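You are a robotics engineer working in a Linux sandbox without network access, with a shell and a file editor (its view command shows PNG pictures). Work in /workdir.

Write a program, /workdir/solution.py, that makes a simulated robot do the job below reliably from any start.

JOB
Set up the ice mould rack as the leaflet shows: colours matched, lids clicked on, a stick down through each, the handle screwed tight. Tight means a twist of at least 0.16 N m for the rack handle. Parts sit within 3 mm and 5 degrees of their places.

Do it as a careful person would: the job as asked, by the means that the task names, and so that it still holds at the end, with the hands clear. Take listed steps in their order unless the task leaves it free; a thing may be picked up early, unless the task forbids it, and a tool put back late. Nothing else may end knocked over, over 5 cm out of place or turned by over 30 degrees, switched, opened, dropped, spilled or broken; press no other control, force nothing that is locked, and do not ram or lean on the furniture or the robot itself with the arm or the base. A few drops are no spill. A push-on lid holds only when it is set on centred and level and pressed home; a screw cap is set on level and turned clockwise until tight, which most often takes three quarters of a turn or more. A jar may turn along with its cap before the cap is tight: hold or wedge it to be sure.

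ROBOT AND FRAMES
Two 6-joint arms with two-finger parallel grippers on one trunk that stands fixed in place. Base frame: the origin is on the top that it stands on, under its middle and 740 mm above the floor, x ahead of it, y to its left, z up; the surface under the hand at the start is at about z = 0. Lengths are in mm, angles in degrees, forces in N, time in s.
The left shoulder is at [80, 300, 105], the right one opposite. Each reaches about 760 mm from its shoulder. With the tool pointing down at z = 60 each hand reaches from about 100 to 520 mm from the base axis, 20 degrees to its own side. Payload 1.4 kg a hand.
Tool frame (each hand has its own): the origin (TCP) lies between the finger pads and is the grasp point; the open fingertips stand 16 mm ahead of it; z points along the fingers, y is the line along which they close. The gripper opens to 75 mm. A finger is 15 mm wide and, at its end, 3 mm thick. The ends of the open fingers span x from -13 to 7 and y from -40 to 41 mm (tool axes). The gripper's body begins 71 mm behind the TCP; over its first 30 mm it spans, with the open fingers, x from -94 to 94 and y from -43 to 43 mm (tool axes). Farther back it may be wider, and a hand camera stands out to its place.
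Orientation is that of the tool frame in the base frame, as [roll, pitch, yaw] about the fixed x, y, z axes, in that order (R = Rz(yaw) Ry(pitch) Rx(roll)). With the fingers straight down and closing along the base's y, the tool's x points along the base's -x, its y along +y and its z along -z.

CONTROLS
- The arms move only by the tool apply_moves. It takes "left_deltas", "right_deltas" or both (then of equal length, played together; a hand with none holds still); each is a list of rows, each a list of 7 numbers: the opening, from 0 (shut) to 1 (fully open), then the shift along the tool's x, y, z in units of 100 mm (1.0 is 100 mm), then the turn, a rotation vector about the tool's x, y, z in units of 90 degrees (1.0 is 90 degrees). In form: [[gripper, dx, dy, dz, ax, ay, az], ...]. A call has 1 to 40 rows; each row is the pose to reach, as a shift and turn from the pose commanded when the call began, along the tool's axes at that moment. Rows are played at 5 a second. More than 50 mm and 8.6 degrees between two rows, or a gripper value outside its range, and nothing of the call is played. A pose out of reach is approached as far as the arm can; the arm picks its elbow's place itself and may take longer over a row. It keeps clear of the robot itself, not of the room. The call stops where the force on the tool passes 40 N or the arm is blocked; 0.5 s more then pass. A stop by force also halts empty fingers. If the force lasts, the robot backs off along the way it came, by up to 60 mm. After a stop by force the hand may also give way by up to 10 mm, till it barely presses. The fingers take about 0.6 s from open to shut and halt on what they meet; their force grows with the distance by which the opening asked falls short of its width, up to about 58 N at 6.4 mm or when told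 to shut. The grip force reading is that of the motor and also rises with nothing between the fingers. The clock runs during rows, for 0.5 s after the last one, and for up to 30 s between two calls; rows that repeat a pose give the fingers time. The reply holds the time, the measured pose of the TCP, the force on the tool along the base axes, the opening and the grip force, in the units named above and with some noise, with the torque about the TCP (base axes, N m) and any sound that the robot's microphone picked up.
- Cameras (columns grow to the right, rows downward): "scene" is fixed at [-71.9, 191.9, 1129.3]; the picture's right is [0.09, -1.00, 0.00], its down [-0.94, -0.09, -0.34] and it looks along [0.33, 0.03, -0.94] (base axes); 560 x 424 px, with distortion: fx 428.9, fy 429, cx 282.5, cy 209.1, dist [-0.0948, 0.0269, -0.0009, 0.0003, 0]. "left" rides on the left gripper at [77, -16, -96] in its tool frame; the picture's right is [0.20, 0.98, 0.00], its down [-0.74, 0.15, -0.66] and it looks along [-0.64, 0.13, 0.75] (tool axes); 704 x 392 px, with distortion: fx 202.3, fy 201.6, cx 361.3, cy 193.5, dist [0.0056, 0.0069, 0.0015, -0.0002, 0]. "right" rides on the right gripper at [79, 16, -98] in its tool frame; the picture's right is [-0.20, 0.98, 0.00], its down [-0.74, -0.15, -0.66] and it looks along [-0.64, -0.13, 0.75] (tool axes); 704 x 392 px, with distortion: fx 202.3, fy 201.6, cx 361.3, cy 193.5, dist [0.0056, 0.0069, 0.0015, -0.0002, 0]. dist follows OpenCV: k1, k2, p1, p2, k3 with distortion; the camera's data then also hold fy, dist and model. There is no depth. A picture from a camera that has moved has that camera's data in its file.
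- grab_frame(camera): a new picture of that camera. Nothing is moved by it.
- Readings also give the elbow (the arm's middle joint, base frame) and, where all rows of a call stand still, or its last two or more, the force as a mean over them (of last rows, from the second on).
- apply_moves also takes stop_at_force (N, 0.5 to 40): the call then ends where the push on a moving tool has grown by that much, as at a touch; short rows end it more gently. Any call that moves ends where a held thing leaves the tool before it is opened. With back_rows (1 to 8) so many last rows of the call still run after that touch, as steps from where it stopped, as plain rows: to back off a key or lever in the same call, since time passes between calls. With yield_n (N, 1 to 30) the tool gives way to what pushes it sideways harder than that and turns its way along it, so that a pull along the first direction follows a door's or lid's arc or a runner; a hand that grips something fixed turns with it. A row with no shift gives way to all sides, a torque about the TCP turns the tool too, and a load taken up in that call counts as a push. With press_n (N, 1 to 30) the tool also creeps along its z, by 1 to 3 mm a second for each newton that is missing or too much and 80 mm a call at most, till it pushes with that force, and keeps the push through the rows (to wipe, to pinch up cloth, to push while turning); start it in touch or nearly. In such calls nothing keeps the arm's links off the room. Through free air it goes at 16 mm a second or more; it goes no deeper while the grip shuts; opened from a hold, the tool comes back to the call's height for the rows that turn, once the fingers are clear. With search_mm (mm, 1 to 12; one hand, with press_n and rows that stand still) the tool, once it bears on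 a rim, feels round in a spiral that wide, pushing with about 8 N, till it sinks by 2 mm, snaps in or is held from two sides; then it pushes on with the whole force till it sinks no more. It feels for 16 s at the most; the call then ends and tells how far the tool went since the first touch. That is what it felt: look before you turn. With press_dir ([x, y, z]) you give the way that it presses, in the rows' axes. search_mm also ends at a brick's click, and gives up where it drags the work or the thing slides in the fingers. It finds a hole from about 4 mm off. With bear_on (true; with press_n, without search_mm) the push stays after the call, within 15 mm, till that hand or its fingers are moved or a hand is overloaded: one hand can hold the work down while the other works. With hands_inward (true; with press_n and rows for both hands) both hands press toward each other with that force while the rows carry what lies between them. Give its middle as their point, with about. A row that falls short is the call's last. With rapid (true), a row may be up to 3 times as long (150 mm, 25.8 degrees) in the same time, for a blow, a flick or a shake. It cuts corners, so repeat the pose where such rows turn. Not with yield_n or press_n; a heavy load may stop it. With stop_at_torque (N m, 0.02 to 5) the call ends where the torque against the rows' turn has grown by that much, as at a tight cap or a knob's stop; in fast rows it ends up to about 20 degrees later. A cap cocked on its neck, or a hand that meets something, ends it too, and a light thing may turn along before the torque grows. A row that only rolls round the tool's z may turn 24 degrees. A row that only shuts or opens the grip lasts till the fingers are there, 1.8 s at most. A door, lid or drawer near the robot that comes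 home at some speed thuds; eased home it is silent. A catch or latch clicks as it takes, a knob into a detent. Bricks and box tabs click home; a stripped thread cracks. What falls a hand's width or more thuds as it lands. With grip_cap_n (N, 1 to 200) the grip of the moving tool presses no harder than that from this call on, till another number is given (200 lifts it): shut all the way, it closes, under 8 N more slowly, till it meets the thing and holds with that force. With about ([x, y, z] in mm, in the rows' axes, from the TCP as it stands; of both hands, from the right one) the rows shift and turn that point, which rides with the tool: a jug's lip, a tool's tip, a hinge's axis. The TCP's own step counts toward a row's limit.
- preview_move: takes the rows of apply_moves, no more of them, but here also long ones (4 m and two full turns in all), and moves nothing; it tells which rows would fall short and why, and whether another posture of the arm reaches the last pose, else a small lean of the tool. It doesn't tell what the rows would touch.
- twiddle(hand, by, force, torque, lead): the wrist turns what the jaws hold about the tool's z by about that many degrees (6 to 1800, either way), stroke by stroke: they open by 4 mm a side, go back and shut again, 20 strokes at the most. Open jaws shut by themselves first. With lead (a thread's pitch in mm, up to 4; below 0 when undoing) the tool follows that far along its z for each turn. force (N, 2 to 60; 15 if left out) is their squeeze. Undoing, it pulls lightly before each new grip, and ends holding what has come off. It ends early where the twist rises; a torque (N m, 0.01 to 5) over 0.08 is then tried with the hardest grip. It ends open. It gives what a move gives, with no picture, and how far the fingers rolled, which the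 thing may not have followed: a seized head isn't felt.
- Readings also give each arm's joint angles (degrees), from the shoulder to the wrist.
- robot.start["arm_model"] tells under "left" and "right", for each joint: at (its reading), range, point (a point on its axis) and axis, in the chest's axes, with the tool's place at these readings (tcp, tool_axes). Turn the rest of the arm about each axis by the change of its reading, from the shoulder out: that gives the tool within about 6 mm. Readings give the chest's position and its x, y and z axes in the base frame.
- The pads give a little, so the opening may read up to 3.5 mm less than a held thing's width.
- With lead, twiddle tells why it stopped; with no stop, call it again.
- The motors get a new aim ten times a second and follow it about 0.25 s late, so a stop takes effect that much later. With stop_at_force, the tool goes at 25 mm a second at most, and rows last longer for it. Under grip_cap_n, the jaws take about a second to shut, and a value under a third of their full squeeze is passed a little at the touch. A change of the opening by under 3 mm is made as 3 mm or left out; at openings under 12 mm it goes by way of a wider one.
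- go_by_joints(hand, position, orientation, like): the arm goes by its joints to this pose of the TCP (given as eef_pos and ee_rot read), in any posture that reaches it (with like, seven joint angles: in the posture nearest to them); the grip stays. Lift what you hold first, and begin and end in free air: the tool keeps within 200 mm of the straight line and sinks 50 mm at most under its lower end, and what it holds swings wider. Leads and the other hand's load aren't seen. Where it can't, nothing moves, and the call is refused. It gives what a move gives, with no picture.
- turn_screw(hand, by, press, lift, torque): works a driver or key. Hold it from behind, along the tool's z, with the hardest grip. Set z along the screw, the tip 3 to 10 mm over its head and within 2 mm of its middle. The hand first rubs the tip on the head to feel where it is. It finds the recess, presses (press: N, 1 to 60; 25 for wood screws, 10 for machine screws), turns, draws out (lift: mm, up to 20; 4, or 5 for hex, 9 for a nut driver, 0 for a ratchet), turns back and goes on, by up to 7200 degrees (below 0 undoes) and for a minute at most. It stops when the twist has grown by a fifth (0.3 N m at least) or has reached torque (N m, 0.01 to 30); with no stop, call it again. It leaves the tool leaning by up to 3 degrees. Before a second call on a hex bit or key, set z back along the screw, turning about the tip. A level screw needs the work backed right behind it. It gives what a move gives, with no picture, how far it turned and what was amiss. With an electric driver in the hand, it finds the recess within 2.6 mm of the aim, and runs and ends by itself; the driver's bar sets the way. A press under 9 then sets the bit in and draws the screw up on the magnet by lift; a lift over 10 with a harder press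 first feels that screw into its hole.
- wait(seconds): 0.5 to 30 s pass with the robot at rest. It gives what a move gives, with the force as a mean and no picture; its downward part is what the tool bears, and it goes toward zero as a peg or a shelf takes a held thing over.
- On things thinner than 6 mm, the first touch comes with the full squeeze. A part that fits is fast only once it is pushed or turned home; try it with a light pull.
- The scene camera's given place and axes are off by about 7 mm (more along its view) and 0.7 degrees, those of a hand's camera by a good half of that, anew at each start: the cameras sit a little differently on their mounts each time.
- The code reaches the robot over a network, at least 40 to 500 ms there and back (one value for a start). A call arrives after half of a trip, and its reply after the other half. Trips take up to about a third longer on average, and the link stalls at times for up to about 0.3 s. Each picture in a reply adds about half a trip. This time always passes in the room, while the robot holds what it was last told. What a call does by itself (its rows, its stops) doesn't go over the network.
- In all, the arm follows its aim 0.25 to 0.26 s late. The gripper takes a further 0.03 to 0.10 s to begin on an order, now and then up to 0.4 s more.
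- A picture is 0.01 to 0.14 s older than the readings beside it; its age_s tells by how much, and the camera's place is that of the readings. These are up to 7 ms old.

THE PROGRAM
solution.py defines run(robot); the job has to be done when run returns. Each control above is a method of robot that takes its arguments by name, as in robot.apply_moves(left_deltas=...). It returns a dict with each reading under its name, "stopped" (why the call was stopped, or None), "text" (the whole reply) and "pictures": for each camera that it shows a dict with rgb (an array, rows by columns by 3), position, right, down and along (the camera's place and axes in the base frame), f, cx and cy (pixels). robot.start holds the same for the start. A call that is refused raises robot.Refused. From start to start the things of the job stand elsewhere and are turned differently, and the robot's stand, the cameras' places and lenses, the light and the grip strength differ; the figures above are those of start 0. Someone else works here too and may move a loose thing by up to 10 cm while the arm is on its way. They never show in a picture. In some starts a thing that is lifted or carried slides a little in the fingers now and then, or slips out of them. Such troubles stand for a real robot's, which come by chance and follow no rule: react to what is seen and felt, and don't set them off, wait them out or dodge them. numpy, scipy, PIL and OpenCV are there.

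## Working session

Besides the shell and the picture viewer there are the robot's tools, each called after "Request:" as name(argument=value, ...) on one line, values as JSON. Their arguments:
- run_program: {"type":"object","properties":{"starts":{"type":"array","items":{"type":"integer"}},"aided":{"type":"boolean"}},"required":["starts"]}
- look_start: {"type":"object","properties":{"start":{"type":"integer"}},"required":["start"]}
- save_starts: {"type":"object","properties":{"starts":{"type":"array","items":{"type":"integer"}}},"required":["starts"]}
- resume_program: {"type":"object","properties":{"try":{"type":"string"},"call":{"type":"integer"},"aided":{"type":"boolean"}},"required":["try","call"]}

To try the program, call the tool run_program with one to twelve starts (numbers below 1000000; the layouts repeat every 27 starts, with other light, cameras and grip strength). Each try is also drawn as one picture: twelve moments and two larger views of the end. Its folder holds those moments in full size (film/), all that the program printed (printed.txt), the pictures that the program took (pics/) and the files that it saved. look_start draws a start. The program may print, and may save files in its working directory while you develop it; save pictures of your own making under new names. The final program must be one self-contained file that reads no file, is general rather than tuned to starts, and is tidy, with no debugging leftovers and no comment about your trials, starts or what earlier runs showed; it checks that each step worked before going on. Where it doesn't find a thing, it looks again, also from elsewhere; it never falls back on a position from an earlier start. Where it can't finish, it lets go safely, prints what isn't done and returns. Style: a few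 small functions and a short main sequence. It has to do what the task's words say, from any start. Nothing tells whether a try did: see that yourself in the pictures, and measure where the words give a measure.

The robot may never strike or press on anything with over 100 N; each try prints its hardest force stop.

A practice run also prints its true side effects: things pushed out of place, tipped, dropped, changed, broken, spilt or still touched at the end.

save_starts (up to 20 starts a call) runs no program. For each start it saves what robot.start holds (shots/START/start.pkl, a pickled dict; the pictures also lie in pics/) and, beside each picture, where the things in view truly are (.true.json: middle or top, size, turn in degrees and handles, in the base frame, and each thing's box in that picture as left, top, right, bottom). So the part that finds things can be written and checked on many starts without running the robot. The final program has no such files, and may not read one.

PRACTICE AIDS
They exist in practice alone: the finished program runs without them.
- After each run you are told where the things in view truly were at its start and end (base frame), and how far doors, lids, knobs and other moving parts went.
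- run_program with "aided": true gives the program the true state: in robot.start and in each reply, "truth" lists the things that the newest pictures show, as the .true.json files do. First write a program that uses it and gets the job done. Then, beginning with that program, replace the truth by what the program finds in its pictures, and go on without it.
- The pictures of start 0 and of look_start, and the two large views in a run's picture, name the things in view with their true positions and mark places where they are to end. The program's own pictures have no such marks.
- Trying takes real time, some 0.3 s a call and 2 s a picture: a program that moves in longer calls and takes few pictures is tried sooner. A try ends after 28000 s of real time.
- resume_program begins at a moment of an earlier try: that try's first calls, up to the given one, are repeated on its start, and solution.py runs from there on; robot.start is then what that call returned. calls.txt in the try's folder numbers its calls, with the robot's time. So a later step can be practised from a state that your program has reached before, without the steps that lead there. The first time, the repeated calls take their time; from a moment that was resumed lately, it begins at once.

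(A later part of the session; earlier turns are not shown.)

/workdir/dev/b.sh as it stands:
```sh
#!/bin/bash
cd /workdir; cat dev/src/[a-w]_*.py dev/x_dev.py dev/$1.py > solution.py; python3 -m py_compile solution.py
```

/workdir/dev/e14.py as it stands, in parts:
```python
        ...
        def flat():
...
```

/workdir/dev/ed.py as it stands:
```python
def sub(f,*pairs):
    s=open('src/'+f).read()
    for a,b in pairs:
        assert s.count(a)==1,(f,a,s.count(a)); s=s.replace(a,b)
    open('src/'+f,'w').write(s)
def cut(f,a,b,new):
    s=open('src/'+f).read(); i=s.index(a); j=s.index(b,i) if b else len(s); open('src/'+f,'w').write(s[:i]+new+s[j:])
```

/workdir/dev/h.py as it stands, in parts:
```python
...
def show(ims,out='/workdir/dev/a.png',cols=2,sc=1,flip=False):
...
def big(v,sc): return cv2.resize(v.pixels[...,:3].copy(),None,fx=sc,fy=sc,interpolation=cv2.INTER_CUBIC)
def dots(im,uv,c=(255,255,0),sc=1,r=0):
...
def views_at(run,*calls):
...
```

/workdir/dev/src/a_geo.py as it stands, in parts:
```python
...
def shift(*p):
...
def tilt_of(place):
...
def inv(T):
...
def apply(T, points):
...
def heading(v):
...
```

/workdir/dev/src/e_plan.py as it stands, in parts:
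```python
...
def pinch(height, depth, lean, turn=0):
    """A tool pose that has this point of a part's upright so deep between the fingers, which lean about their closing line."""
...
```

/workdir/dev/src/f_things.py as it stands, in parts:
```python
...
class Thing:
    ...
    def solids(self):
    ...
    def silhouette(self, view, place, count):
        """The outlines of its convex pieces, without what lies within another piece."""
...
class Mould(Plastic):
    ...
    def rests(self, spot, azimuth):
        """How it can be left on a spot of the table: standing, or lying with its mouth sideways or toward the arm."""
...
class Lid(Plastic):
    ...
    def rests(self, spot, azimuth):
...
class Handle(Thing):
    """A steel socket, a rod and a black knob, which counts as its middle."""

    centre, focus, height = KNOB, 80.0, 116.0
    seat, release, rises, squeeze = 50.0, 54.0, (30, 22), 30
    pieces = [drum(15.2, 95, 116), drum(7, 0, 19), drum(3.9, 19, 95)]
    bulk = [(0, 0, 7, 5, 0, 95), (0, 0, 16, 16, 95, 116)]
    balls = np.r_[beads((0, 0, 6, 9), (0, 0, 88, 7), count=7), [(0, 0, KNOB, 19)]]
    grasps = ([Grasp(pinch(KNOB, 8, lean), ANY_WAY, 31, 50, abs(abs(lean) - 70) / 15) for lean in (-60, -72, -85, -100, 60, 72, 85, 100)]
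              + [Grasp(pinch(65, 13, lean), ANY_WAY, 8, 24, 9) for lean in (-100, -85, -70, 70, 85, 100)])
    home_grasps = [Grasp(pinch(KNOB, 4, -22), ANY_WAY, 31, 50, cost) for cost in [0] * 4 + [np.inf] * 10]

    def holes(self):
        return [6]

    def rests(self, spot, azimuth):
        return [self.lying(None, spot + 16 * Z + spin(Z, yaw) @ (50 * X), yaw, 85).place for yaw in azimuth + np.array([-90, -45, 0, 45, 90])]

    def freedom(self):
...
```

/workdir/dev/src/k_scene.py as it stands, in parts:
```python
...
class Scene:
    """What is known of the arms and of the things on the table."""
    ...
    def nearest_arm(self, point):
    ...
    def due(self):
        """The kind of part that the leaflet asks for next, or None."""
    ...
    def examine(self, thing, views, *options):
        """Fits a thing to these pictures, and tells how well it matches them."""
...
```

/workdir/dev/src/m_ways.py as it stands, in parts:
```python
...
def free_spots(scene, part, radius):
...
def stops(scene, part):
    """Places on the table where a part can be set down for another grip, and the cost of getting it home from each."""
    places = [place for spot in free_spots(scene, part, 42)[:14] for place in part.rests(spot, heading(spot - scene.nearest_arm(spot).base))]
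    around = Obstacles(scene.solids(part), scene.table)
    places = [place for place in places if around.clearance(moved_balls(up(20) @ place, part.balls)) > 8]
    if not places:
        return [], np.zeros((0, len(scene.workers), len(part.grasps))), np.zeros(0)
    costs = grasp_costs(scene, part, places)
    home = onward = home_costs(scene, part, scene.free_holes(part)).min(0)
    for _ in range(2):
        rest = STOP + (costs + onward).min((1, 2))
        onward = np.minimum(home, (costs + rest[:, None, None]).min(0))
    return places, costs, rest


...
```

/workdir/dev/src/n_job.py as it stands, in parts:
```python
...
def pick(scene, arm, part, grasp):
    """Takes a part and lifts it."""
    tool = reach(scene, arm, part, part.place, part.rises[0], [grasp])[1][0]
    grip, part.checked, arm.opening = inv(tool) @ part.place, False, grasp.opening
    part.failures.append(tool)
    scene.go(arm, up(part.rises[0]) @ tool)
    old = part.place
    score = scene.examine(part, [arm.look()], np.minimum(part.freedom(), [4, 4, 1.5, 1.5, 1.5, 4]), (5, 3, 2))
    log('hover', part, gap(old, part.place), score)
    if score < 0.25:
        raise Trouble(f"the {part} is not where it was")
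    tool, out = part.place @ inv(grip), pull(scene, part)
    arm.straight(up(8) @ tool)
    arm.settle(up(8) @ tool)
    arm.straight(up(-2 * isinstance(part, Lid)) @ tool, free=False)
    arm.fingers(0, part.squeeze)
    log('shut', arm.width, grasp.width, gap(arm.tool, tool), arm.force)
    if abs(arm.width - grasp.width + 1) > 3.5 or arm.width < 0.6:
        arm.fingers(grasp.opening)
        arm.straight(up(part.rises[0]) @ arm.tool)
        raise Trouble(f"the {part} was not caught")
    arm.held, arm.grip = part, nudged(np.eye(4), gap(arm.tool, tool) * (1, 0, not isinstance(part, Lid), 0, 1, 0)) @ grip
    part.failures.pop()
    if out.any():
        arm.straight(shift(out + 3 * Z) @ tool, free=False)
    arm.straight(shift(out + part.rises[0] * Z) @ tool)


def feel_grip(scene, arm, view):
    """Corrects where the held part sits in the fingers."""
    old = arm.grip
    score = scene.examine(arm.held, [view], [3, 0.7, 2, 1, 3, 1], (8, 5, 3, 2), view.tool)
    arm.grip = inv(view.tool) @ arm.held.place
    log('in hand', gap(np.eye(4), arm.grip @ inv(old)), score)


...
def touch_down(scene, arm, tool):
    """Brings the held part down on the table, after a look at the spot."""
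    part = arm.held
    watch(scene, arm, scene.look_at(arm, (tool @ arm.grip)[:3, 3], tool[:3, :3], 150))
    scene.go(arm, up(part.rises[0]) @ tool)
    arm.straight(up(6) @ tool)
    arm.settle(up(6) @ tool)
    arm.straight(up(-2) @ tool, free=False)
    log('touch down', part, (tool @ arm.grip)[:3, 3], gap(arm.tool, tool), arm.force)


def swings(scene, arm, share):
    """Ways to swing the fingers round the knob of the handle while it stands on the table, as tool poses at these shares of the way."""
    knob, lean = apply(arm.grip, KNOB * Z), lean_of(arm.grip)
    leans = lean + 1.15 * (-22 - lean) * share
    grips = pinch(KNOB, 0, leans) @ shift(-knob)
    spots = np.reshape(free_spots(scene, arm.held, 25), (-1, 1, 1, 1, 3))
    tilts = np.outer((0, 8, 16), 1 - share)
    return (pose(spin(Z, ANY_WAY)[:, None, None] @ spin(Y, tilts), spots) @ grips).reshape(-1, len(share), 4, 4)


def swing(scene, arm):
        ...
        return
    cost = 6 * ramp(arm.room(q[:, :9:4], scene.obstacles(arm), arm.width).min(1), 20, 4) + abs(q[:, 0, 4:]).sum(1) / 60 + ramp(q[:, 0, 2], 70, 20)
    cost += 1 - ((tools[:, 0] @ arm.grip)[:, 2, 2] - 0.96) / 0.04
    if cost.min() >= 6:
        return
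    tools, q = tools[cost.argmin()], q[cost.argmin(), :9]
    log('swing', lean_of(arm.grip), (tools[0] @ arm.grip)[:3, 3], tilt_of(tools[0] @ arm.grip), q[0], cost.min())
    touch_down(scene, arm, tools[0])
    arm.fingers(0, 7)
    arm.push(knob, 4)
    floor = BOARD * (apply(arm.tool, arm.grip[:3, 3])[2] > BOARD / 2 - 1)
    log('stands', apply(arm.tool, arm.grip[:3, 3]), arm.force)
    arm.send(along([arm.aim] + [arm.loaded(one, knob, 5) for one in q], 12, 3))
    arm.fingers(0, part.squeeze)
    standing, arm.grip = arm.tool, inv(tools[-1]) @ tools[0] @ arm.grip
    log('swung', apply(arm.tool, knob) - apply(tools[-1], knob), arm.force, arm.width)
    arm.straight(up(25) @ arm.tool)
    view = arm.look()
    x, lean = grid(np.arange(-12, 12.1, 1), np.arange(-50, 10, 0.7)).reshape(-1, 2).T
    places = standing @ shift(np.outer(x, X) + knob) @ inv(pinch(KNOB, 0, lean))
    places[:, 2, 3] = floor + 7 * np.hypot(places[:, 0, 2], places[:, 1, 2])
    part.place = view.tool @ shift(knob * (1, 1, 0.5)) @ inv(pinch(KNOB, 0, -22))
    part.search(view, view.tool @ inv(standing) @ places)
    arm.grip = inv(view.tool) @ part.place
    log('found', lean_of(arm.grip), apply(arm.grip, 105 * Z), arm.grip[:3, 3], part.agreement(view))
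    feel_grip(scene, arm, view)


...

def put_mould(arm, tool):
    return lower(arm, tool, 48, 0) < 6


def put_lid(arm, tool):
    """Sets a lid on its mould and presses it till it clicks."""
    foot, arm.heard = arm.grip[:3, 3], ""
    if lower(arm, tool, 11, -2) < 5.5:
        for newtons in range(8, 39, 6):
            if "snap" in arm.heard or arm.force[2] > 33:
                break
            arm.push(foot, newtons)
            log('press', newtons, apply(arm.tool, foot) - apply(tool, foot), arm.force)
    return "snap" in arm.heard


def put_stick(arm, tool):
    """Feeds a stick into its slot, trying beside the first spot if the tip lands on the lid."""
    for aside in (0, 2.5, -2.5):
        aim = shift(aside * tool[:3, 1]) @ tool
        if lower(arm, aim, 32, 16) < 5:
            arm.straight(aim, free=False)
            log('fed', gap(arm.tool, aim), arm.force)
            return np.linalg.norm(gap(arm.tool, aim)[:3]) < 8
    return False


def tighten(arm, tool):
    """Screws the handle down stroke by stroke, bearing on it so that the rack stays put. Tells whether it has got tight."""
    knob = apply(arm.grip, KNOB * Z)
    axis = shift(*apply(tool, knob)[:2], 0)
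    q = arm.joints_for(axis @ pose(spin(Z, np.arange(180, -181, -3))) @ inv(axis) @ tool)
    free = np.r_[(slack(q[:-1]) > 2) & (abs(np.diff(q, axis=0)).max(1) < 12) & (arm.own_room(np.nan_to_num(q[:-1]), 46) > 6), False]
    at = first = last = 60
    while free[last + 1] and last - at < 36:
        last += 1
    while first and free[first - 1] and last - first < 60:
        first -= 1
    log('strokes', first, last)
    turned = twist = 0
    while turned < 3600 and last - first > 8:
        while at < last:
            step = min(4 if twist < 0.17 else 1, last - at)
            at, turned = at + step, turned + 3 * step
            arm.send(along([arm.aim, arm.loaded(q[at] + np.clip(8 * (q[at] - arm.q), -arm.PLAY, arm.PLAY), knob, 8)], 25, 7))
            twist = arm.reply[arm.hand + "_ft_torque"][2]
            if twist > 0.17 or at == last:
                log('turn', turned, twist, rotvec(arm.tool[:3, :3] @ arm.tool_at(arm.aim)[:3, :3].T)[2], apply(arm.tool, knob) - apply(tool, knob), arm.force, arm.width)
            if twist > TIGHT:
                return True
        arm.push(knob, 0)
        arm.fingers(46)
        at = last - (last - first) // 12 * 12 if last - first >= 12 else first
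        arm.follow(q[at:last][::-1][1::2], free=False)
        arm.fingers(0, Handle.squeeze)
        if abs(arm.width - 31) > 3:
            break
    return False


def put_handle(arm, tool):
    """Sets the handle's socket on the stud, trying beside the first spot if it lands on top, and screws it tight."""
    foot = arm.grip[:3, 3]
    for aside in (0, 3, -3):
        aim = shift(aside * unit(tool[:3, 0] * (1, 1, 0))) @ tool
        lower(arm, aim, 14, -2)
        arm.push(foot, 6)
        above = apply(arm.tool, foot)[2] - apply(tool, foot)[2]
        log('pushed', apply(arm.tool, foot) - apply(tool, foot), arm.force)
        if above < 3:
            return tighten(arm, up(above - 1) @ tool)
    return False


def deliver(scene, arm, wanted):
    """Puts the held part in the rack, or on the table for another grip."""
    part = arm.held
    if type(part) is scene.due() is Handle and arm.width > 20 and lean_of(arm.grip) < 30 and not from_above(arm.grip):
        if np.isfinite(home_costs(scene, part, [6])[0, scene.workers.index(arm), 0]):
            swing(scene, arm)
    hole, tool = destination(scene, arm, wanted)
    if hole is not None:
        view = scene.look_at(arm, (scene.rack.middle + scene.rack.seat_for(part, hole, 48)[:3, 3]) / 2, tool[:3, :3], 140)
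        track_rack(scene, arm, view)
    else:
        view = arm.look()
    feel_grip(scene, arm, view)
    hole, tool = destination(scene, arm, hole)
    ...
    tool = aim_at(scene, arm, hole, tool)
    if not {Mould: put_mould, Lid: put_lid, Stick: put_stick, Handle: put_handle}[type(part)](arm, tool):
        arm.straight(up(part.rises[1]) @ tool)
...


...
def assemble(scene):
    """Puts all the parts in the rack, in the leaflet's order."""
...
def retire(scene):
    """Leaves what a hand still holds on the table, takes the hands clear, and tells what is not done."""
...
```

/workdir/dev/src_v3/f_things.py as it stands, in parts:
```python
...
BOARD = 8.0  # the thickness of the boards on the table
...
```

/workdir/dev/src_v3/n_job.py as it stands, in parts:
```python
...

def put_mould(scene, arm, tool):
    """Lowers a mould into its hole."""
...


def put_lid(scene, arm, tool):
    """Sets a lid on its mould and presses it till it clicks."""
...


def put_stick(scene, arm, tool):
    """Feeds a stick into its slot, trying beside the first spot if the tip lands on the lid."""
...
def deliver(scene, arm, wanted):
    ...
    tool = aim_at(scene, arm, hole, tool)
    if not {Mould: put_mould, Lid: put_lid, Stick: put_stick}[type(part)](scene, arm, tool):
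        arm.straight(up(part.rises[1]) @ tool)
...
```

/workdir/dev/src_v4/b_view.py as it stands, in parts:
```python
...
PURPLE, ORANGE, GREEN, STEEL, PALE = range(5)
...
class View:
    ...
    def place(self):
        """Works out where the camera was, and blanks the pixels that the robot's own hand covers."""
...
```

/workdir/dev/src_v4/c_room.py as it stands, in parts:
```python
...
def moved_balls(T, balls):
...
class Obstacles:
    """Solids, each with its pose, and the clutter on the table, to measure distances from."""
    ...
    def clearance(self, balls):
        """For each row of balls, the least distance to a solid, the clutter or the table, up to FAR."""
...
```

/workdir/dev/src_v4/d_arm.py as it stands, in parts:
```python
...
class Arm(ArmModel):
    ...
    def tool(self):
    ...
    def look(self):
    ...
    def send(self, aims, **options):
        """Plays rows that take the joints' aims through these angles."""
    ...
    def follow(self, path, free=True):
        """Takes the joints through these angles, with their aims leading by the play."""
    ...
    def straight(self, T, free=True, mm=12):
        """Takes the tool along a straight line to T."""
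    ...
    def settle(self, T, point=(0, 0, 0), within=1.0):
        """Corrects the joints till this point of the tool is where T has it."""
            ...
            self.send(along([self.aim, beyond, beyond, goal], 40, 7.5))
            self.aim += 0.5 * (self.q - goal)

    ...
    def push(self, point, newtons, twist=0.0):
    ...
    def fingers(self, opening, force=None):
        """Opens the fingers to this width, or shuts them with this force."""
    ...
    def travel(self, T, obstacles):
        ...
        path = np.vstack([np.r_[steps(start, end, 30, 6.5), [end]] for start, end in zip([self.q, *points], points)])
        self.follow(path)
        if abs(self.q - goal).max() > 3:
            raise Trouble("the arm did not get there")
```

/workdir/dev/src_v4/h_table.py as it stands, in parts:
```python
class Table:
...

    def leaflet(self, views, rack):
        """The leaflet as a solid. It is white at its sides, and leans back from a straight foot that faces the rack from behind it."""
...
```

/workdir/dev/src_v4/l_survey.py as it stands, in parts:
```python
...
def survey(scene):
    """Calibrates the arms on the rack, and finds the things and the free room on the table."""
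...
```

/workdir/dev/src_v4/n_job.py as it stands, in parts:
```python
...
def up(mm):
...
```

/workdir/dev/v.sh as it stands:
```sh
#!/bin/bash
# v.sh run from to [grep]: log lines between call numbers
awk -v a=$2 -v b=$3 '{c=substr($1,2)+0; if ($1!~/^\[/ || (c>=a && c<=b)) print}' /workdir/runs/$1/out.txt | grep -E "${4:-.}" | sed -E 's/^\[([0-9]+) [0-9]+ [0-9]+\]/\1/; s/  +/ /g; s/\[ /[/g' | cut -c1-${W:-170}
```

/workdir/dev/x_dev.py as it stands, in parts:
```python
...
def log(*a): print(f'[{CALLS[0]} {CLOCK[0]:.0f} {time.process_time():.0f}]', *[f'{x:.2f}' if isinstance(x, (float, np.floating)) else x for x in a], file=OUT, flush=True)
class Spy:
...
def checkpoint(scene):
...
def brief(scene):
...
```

```bash
cd /workdir/dev; python3 - <<'E'
from h import *
sc,V=views_at('024_start8',194,209,213,215)
ims=[]
for v in V[1:]:
    print(v.q,apply(v.tool,[0,0,8]),tilt_of(v.tool))
    part=Handle(v.tool@shift(6.6,0,-12)@inv(pinch(105,0,-2)),STEEL)
    im=big(v,5); dots(im,part.silhouette(v,part.place,90)[1],(0,255,255),5,1)
    part=Handle(v.tool@shift(1.5,0,-5)@inv(pinch(105,0,-4)),STEEL); dots(im,part.silhouette(v,part.place,90)[1],(255,0,0),5,1)
    ims.append(im[5*80:5*230,5*320:5*420])
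show(ims,cols=3)
E
```

```text
[88.4  19.31 84.43 69.27  0.23 -1.09] [ 73.2  643.86 104.43] 173.59840467591815
[-10.06 -26.96 110.88  72.78  -5.22   8.3 ] [250.36 256.98 181.8 ] 156.6821231089836
[-12.25 -20.96 111.87  65.79  -4.15   6.11] [282.05 244.2  163.47] 156.9024994767611
```

View /workdir/dev/a.png

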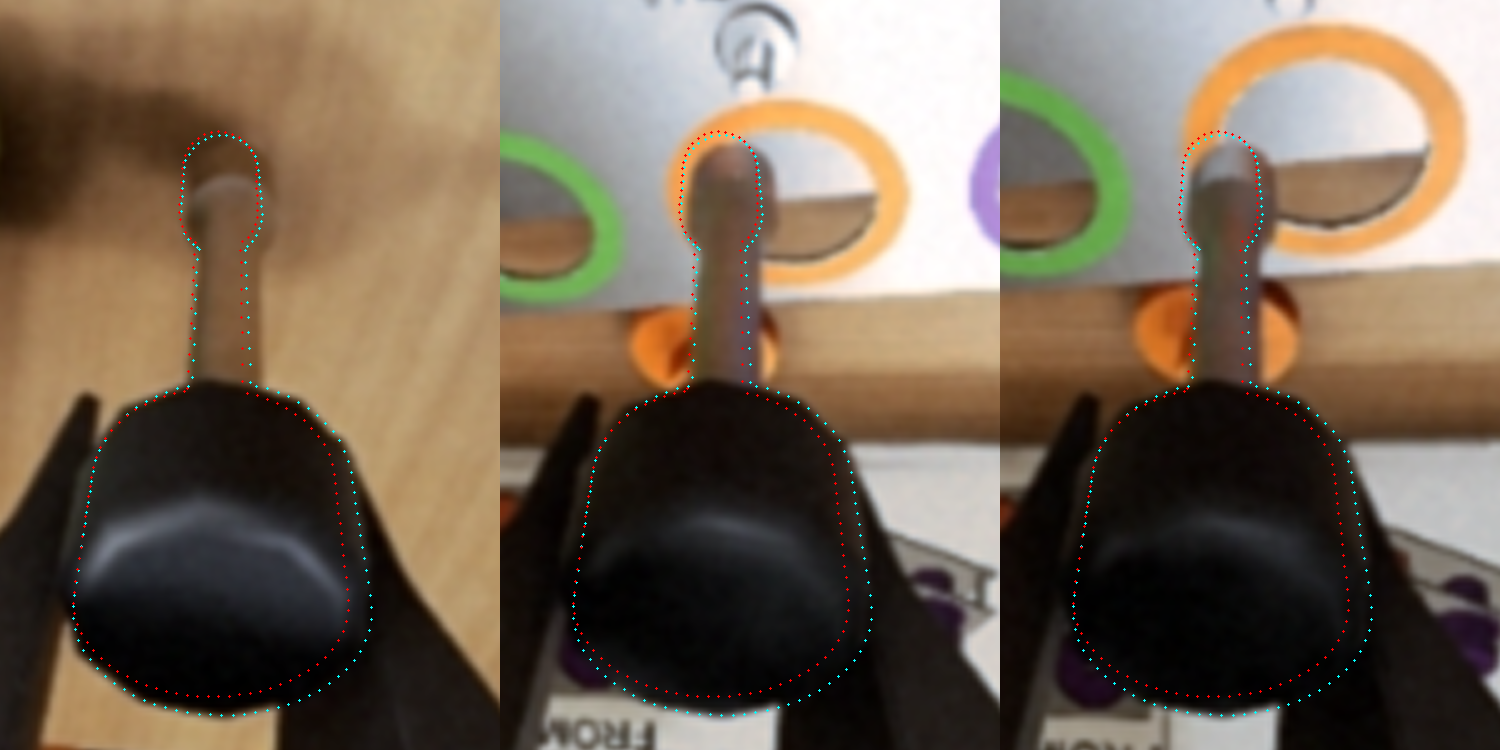

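```bash
cd /workdir/dev; cat > /tmp/e.py <<'E'
from ed import *
sub('d_arm.py',('self.aim += 0.5 * (self.q - goal)','self.aim += np.clip(0.5 * (self.q - goal), -0.2, 0.2)'),
('''        self.follow(path)
        if abs(self.q - goal).max() > 3:
''','''        self.follow(path)
        if abs(self.q - goal).max() > 1.5:
            self.send(np.tile(self.aim, (3, 1)))
        if abs(self.q - goal).max() > 3:
'''))
sub('n_job.py',('''    arm.straight(up(6) @ tool)
    arm.settle(up(6) @ tool)
    arm.straight(up(-2) @ tool, free=False)
''','''    arm.straight(up(-2) @ tool, free=False, mm=7)
'''),
('''    arm.fingers(0, 7)
    arm.push(knob, 4)
    floor = BOARD * (apply(arm.tool, arm.grip[:3, 3])[2] > BOARD / 2 - 1)
''','''    arm.fingers(0, 13)
'''),
('''    places[:, 2, 3] = floor + 7''','''    places[:, 2, 3] = (tools[-1] @ arm.grip)[2, 3] + 7'''),
('''def put_handle(arm, tool):''','''def on_stud(scene, arm):
    """Whether a picture shows the held handle's socket over the stud."""
    view = arm.look()
    scene.examine(scene.rack, [view], [3, 3, 1, 0.01, 0.01, 0.7], (4, 3, 2))
    feel_grip(scene, arm, view)
    foot = apply(inv(scene.rack.place), arm.held.place[:3, 3])
    log('on stud', foot, arm.held.tilt)
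    return np.linalg.norm(foot[:2]) < 6 and foot[2] < Handle.release + 3


def put_handle(scene, arm, tool):'''),
('''        above = apply(arm.tool, foot)[2] - apply(tool, foot)[2]
''',''),
('''        if above < 3:
            return tighten(arm, up(above - 1) @ tool)
''','''        if on_stud(scene, arm):
            return tighten(arm, up(apply(arm.tool, foot)[2] - apply(tool, foot)[2] - 1) @ tool)
'''),
('def put_mould(arm','def put_mould(scene, arm'),('def put_lid(arm','def put_lid(scene, arm'),('def put_stick(arm','def put_stick(scene, arm'),
('[type(part)](arm, tool)','[type(part)](scene, arm, tool)'))
sub('f_things.py',('for lean in (-60, -72, -85, -100, 60, 72, 85, 100)]','for lean in (-60, -72, -85, -100, 60, 72, 85, 100)]'),('[0] * 4 + [np.inf] * 10','[0] * 3 + [np.inf] * 11'))
sub('h_table.py',('''    def leaflet(''','''    def flat(self, points):
        """Whether the table is bare and of one height under these points."""
        cells = tuple(np.round((points - self.CORNER)[:, :2] / self.CELL).astype(int).T)
        return self.bare[cells].all() and len(set(self.board[cells])) == 1

    def leaflet('''))
sub('m_ways.py',('''    places = [place for spot in free_spots(scene, part, 42)[:14] for place in part.rests(spot, heading(spot - scene.nearest_arm(spot).base))]
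    around = Obstacles(scene.solids(part), scene.table)
    places = [place for place in places if around.clearance(moved_balls(up(20) @ place, part.balls)) > 8]
''','''    places = [place for spot in free_spots(scene, part, 42)[:14] for place in part.rests(spot, heading(spot - scene.nearest_arm(spot).base))]
    around = Obstacles(scene.solids(part), scene.table)
    places = [place for place in places if around.clearance(moved_balls(up(20) @ place, part.balls)) > 8
              and scene.table.flat(apply(place, np.outer(np.linspace(-10, part.height + 10, 9), Z)))]
'''))
E
PYTHONPATH=. python3 /tmp/e.py; ./b.sh e18
```

```text
(no output)
```

Request:
resume_program(try="019_start8", call=78)

```text
start 8: the program ran to its end; ended at 451 s after 209 calls; force stops 0; side effects: none; picture: runs/025_start8/film.png
truly, at the start (base frame, mm): ice mould rack middle [282.0, 248.0, 31.0], turned -87.0 degrees; purple ice mould middle [323.0, 515.0, 43.0], turned -90.0 degrees; lolly stick middle [395.0, 75.0, 65.0], turned -90.0 degrees; purple ice mould middle [342.0, 431.0, 43.0], turned 139.0 degrees; lolly stick middle [395.0, 39.0, 65.0], turned -90.0 degrees; orange ice mould middle [239.0, 427.0, 43.0], turned -28.0 degrees; lolly stick middle [395.0, 3.0, 65.0], turned -90.0 degrees; orange ice mould middle [473.0, 396.0, 34.0], turned 63.0 degrees; lolly stick middle [395.0, -33.0, 65.0], turned -90.0 degrees; green ice mould middle [512.0, 536.0, 35.0], turned -92.0 degrees; lolly stick middle [395.0, -69.0, 65.0], turned -90.0 degrees; green ice mould middle [136.0, 648.0, 35.0], turned 19.0 degrees; lolly stick middle [395.0, -105.0, 65.0], turned -90.0 degrees; purple mould lid middle [184.0, -91.0, 18.0], turned 18.0 degrees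; purple mould lid middle [323.0, -15.0, 21.0], turned -90.0 degrees; orange mould lid middle [102.0, 110.0, 13.0], turned 8.0 degrees
truly, at the end (base frame, mm): ice mould rack middle [282.0, 249.0, 31.0], turned -87.0 degrees; purple ice mould middle [323.0, 515.0, 43.0], turned -90.0 degrees; lolly stick middle [395.0, 75.0, 65.0], turned -90.0 degrees; purple ice mould middle [342.0, 431.0, 43.0], turned 139.0 degrees; lolly stick middle [395.0, 39.0, 65.0], turned -90.0 degrees; orange ice mould middle [239.0, 427.0, 43.0], turned -28.0 degrees; lolly stick middle [395.0, 3.0, 65.0], turned -90.0 degrees; orange ice mould middle [473.0, 396.0, 34.0], turned 63.0 degrees; lolly stick middle [395.0, -33.0, 65.0], turned -90.0 degrees; green ice mould middle [512.0, 536.0, 35.0], turned -92.0 degrees; lolly stick middle [395.0, -69.0, 65.0], turned -90.0 degrees; green ice mould middle [136.0, 648.0, 35.0], turned 19.0 degrees; lolly stick middle [395.0, -105.0, 65.0], turned -90.0 degrees; purple mould lid middle [184.0, -91.0, 18.0], turned 18.0 degrees; purple mould lid middle [323.0, -15.0, 21.0], turned -90.0 degrees; orange mould lid middle [102.0, 110.0, 13.0], turned 8.0 degrees
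The rack is set up.
```

```bash
cd /workdir/dev; ./v.sh 025_start8 0 400 | head -70
```

```text
78 choose handle [80.3 484.5 17.5] 87.09 left 6 None
81 check handle [80.2 485.8 16.5] 86.02 0.91
81 choose handle [80.2 486. 16. ] 85.14 left 6 None
83 hover handle [-1.2 0.9 -2.1 -0.2 0.6 0. ] 0.74
86 shut 30.50 31 [-1. 0.3 -1.7 -0.2 -0.3 0.4] [0.3 -0.6 1.1]
88 in hand [-1. 0.4 0.2 -0. -1.4 0.9] 0.88
88 deliver handle None [73.7 -4. 133.2 50.2 2. 90.5]
92 touch down handle [182. 503.4 6.8] [0.7 -0.1 -0.5 0.2 0.3 -0.3] [0.8 -1.4 5.4]
95 choose handle [82.4 535.2 16. ] 85.00 left 1 6
97 check handle [76.9 535.5 18.7] 80.87 0.55
97 choose handle [75.7 535.7 16. ] 84.79 left 1 6
99 hover handle [0.5 -0.5 -1.7 -1.2 -0.2 0.1] 0.56
103 shut 30.20 31 [0.2 1.1 0.2 -0.3 -0. 0.2] [0.6 -0.4 1. ]
104 swing -71.96 [-20. 750. 8.] 0.00 [100. 0.6 136.5 -29.6 1.4 -0.3] 0.03
108 touch down handle [-20. 750. 8.] [4.2 -1.5 -1.2 0.3 0.9 0.2] [-1.2 -0.9 2.7]
109 stands [-21.9 753.8 11.9] [0.3 -0.2 2.8]
111 swung [-1.2 2.5 -4.9] [1.4 -0.7 2.8] 30.50
113 found -14.30 [4.6 0.1 2. ] [30.5 0.1 103.7] 0.61
113 in hand [-1.7 0.2 4.9 -0.6 -3.4 0.1] 0.68
115 rack [-0. -1. -1.6 -0. 0. -0.2] 0.95
115 in hand [0.5 -0.3 -3. 0.8 4. -0.2] 0.76
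115 deliver handle 6 [-13.8 -12.9 107.2 70.3 -1. 5.7]
117 rack near [-0.1 0.1 1.5 -0. 0. 0. ] 1.00 held 0.81
122 lowered [0.1 0.7 13.8] [5.3 -0.8 -2.8] [2.9 1.4 1. ]
123 pushed [5.1 -0.8 -3.3] [0.6 0.9 5.5]
124 in hand [0.6 0.2 -1.1 0.4 1.1 -0.1] 0.79
124 on stud [2.4 -0.1 51.7] 0.46
124 strokes 30 90
132 turn 90 0.07 0.44 [0.4 -2.4 0.4] [-0.6 0.1 7.6] 30.50
151 turn 270 0.07 0.49 [1.7 0.4 -2.5] [-1.9 -0.5 5.1] 30.80
170 turn 450 0.09 0.45 [1.4 0.5 -1.5] [-2. 0.6 6.2] 30.80
189 turn 630 0.08 0.53 [1.1 0.1 -1.8] [-2.3 1.3 4.2] 30.80
208 turn 810 0.10 0.27 [1.5 0.3 -2.3] [-0.8 1.4 4.7] 30.80
227 turn 990 0.08 0.45 [1.3 0.2 -2. ] [-1.2 1.5 4.5] 30.80
246 turn 1170 0.08 0.45 [1.3 -0.1 -1.5] [-0.5 0.9 5.2] 30.80
265 turn 1350 0.06 0.42 [1.3 0.4 -2. ] [-1.4 0.9 4.3] 30.80
276 turn 1434 0.22 1.98 [-0. 0. -0.7] [-1.5 1.2 3.4] 30.80
277 turn 1437 0.30 2.36 [-0.1 -0. -0.7] [-0.7 1.6 3.4] 30.80
278 turn 1440 0.31 2.38 [-0.1 0.1 -0.8] [0.1 0.9 5.2] 30.80
279 turn 1443 0.32 2.68 [-0.1 0. -0.7] [2.2 1.7 5.7] 30.80
280 turn 1446 0.33 2.48 [-0.1 0.3 -0.8] [-0.6 1.3 2.9] 30.80
281 turn 1449 0.66 4.68 [0. 0.3 -0.7] [1. -0.6 5.1] 30.80
286 PLACED handle 6 [4.1 1.5 -4.2 0.5 -0.5 0. ] 0.77
287 ALL DONE
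```

```bash
cd /workdir/dev; cat > /tmp/e.py <<'E'
from ed import *
sub('n_job.py',('spots = np.reshape(free_spots(scene, arm.held, 25), (-1, 1, 1, 1, 3))','spots = np.reshape([spot for spot in free_spots(scene, arm.held, 25) if not spot[2] and spot[0] > 20], (-1, 1, 1, 1, 3))'),
('places[:, 2, 3] = (tools[-1] @ arm.grip)[2, 3] + 7','places[:, 2, 3] = 7'),
('''[view], [3, 0.7, 2, 1, 3, 1], (8, 5, 3, 2), view.tool)''','''[view], [3, 0.7, 0.4 if isinstance(arm.held, Handle) else 2, 1, 3, 1], (8, 5, 3, 2), view.tool)'''),
('np.arange(180, -181, -3)','np.arange(180, -181, -2)'),('at = first = last = 60','at = first = last = 90'),('last - at < 36','last - at < 54'),('last - first < 60','last - first < 90'),
('last - first > 8:','last - first > 12:'),('min(4 if twist < 0.17 else 1','min(6 if twist < 0.17 else 1'),('turned + 3 * step','turned + 2 * step'),('turned < 3600','turned < 2500'),
('at = last - (last - first) // 12 * 12 if last - first >= 12 else first','at = last - (last - first) // 18 * 18 if last - first >= 18 else first'),
('arm.follow(q[at:last][::-1][1::2], free=False)','arm.follow(q[at:last:3][::-1], free=False)'),
("""    log('hover', part,""","""    log('hover', part,"""),
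)
E
PYTHONPATH=. python3 /tmp/e.py; cat > e20.py <<'E'
def run(robot):
    scene = Scene(Spy(robot))
    try:
        survey(scene); brief(scene); log('leaflet', apply(inv(scene.rack.place), scene.fixed[-1][0][:3, 3]))
        assemble(scene); checkpoint(scene); retire(scene)
        log('ALL DONE' if scene.due() is None else 'GAVE UP')
    except Exception: log(traceback.format_exc())
    checkpoint(scene)
E
./b.sh e20; df -h /workdir | tail -1; du -sh /workdir/runs
```

```text
/dev/vda        252G  3.5G   78G   5% /
1.7G	/workdir/runs
```

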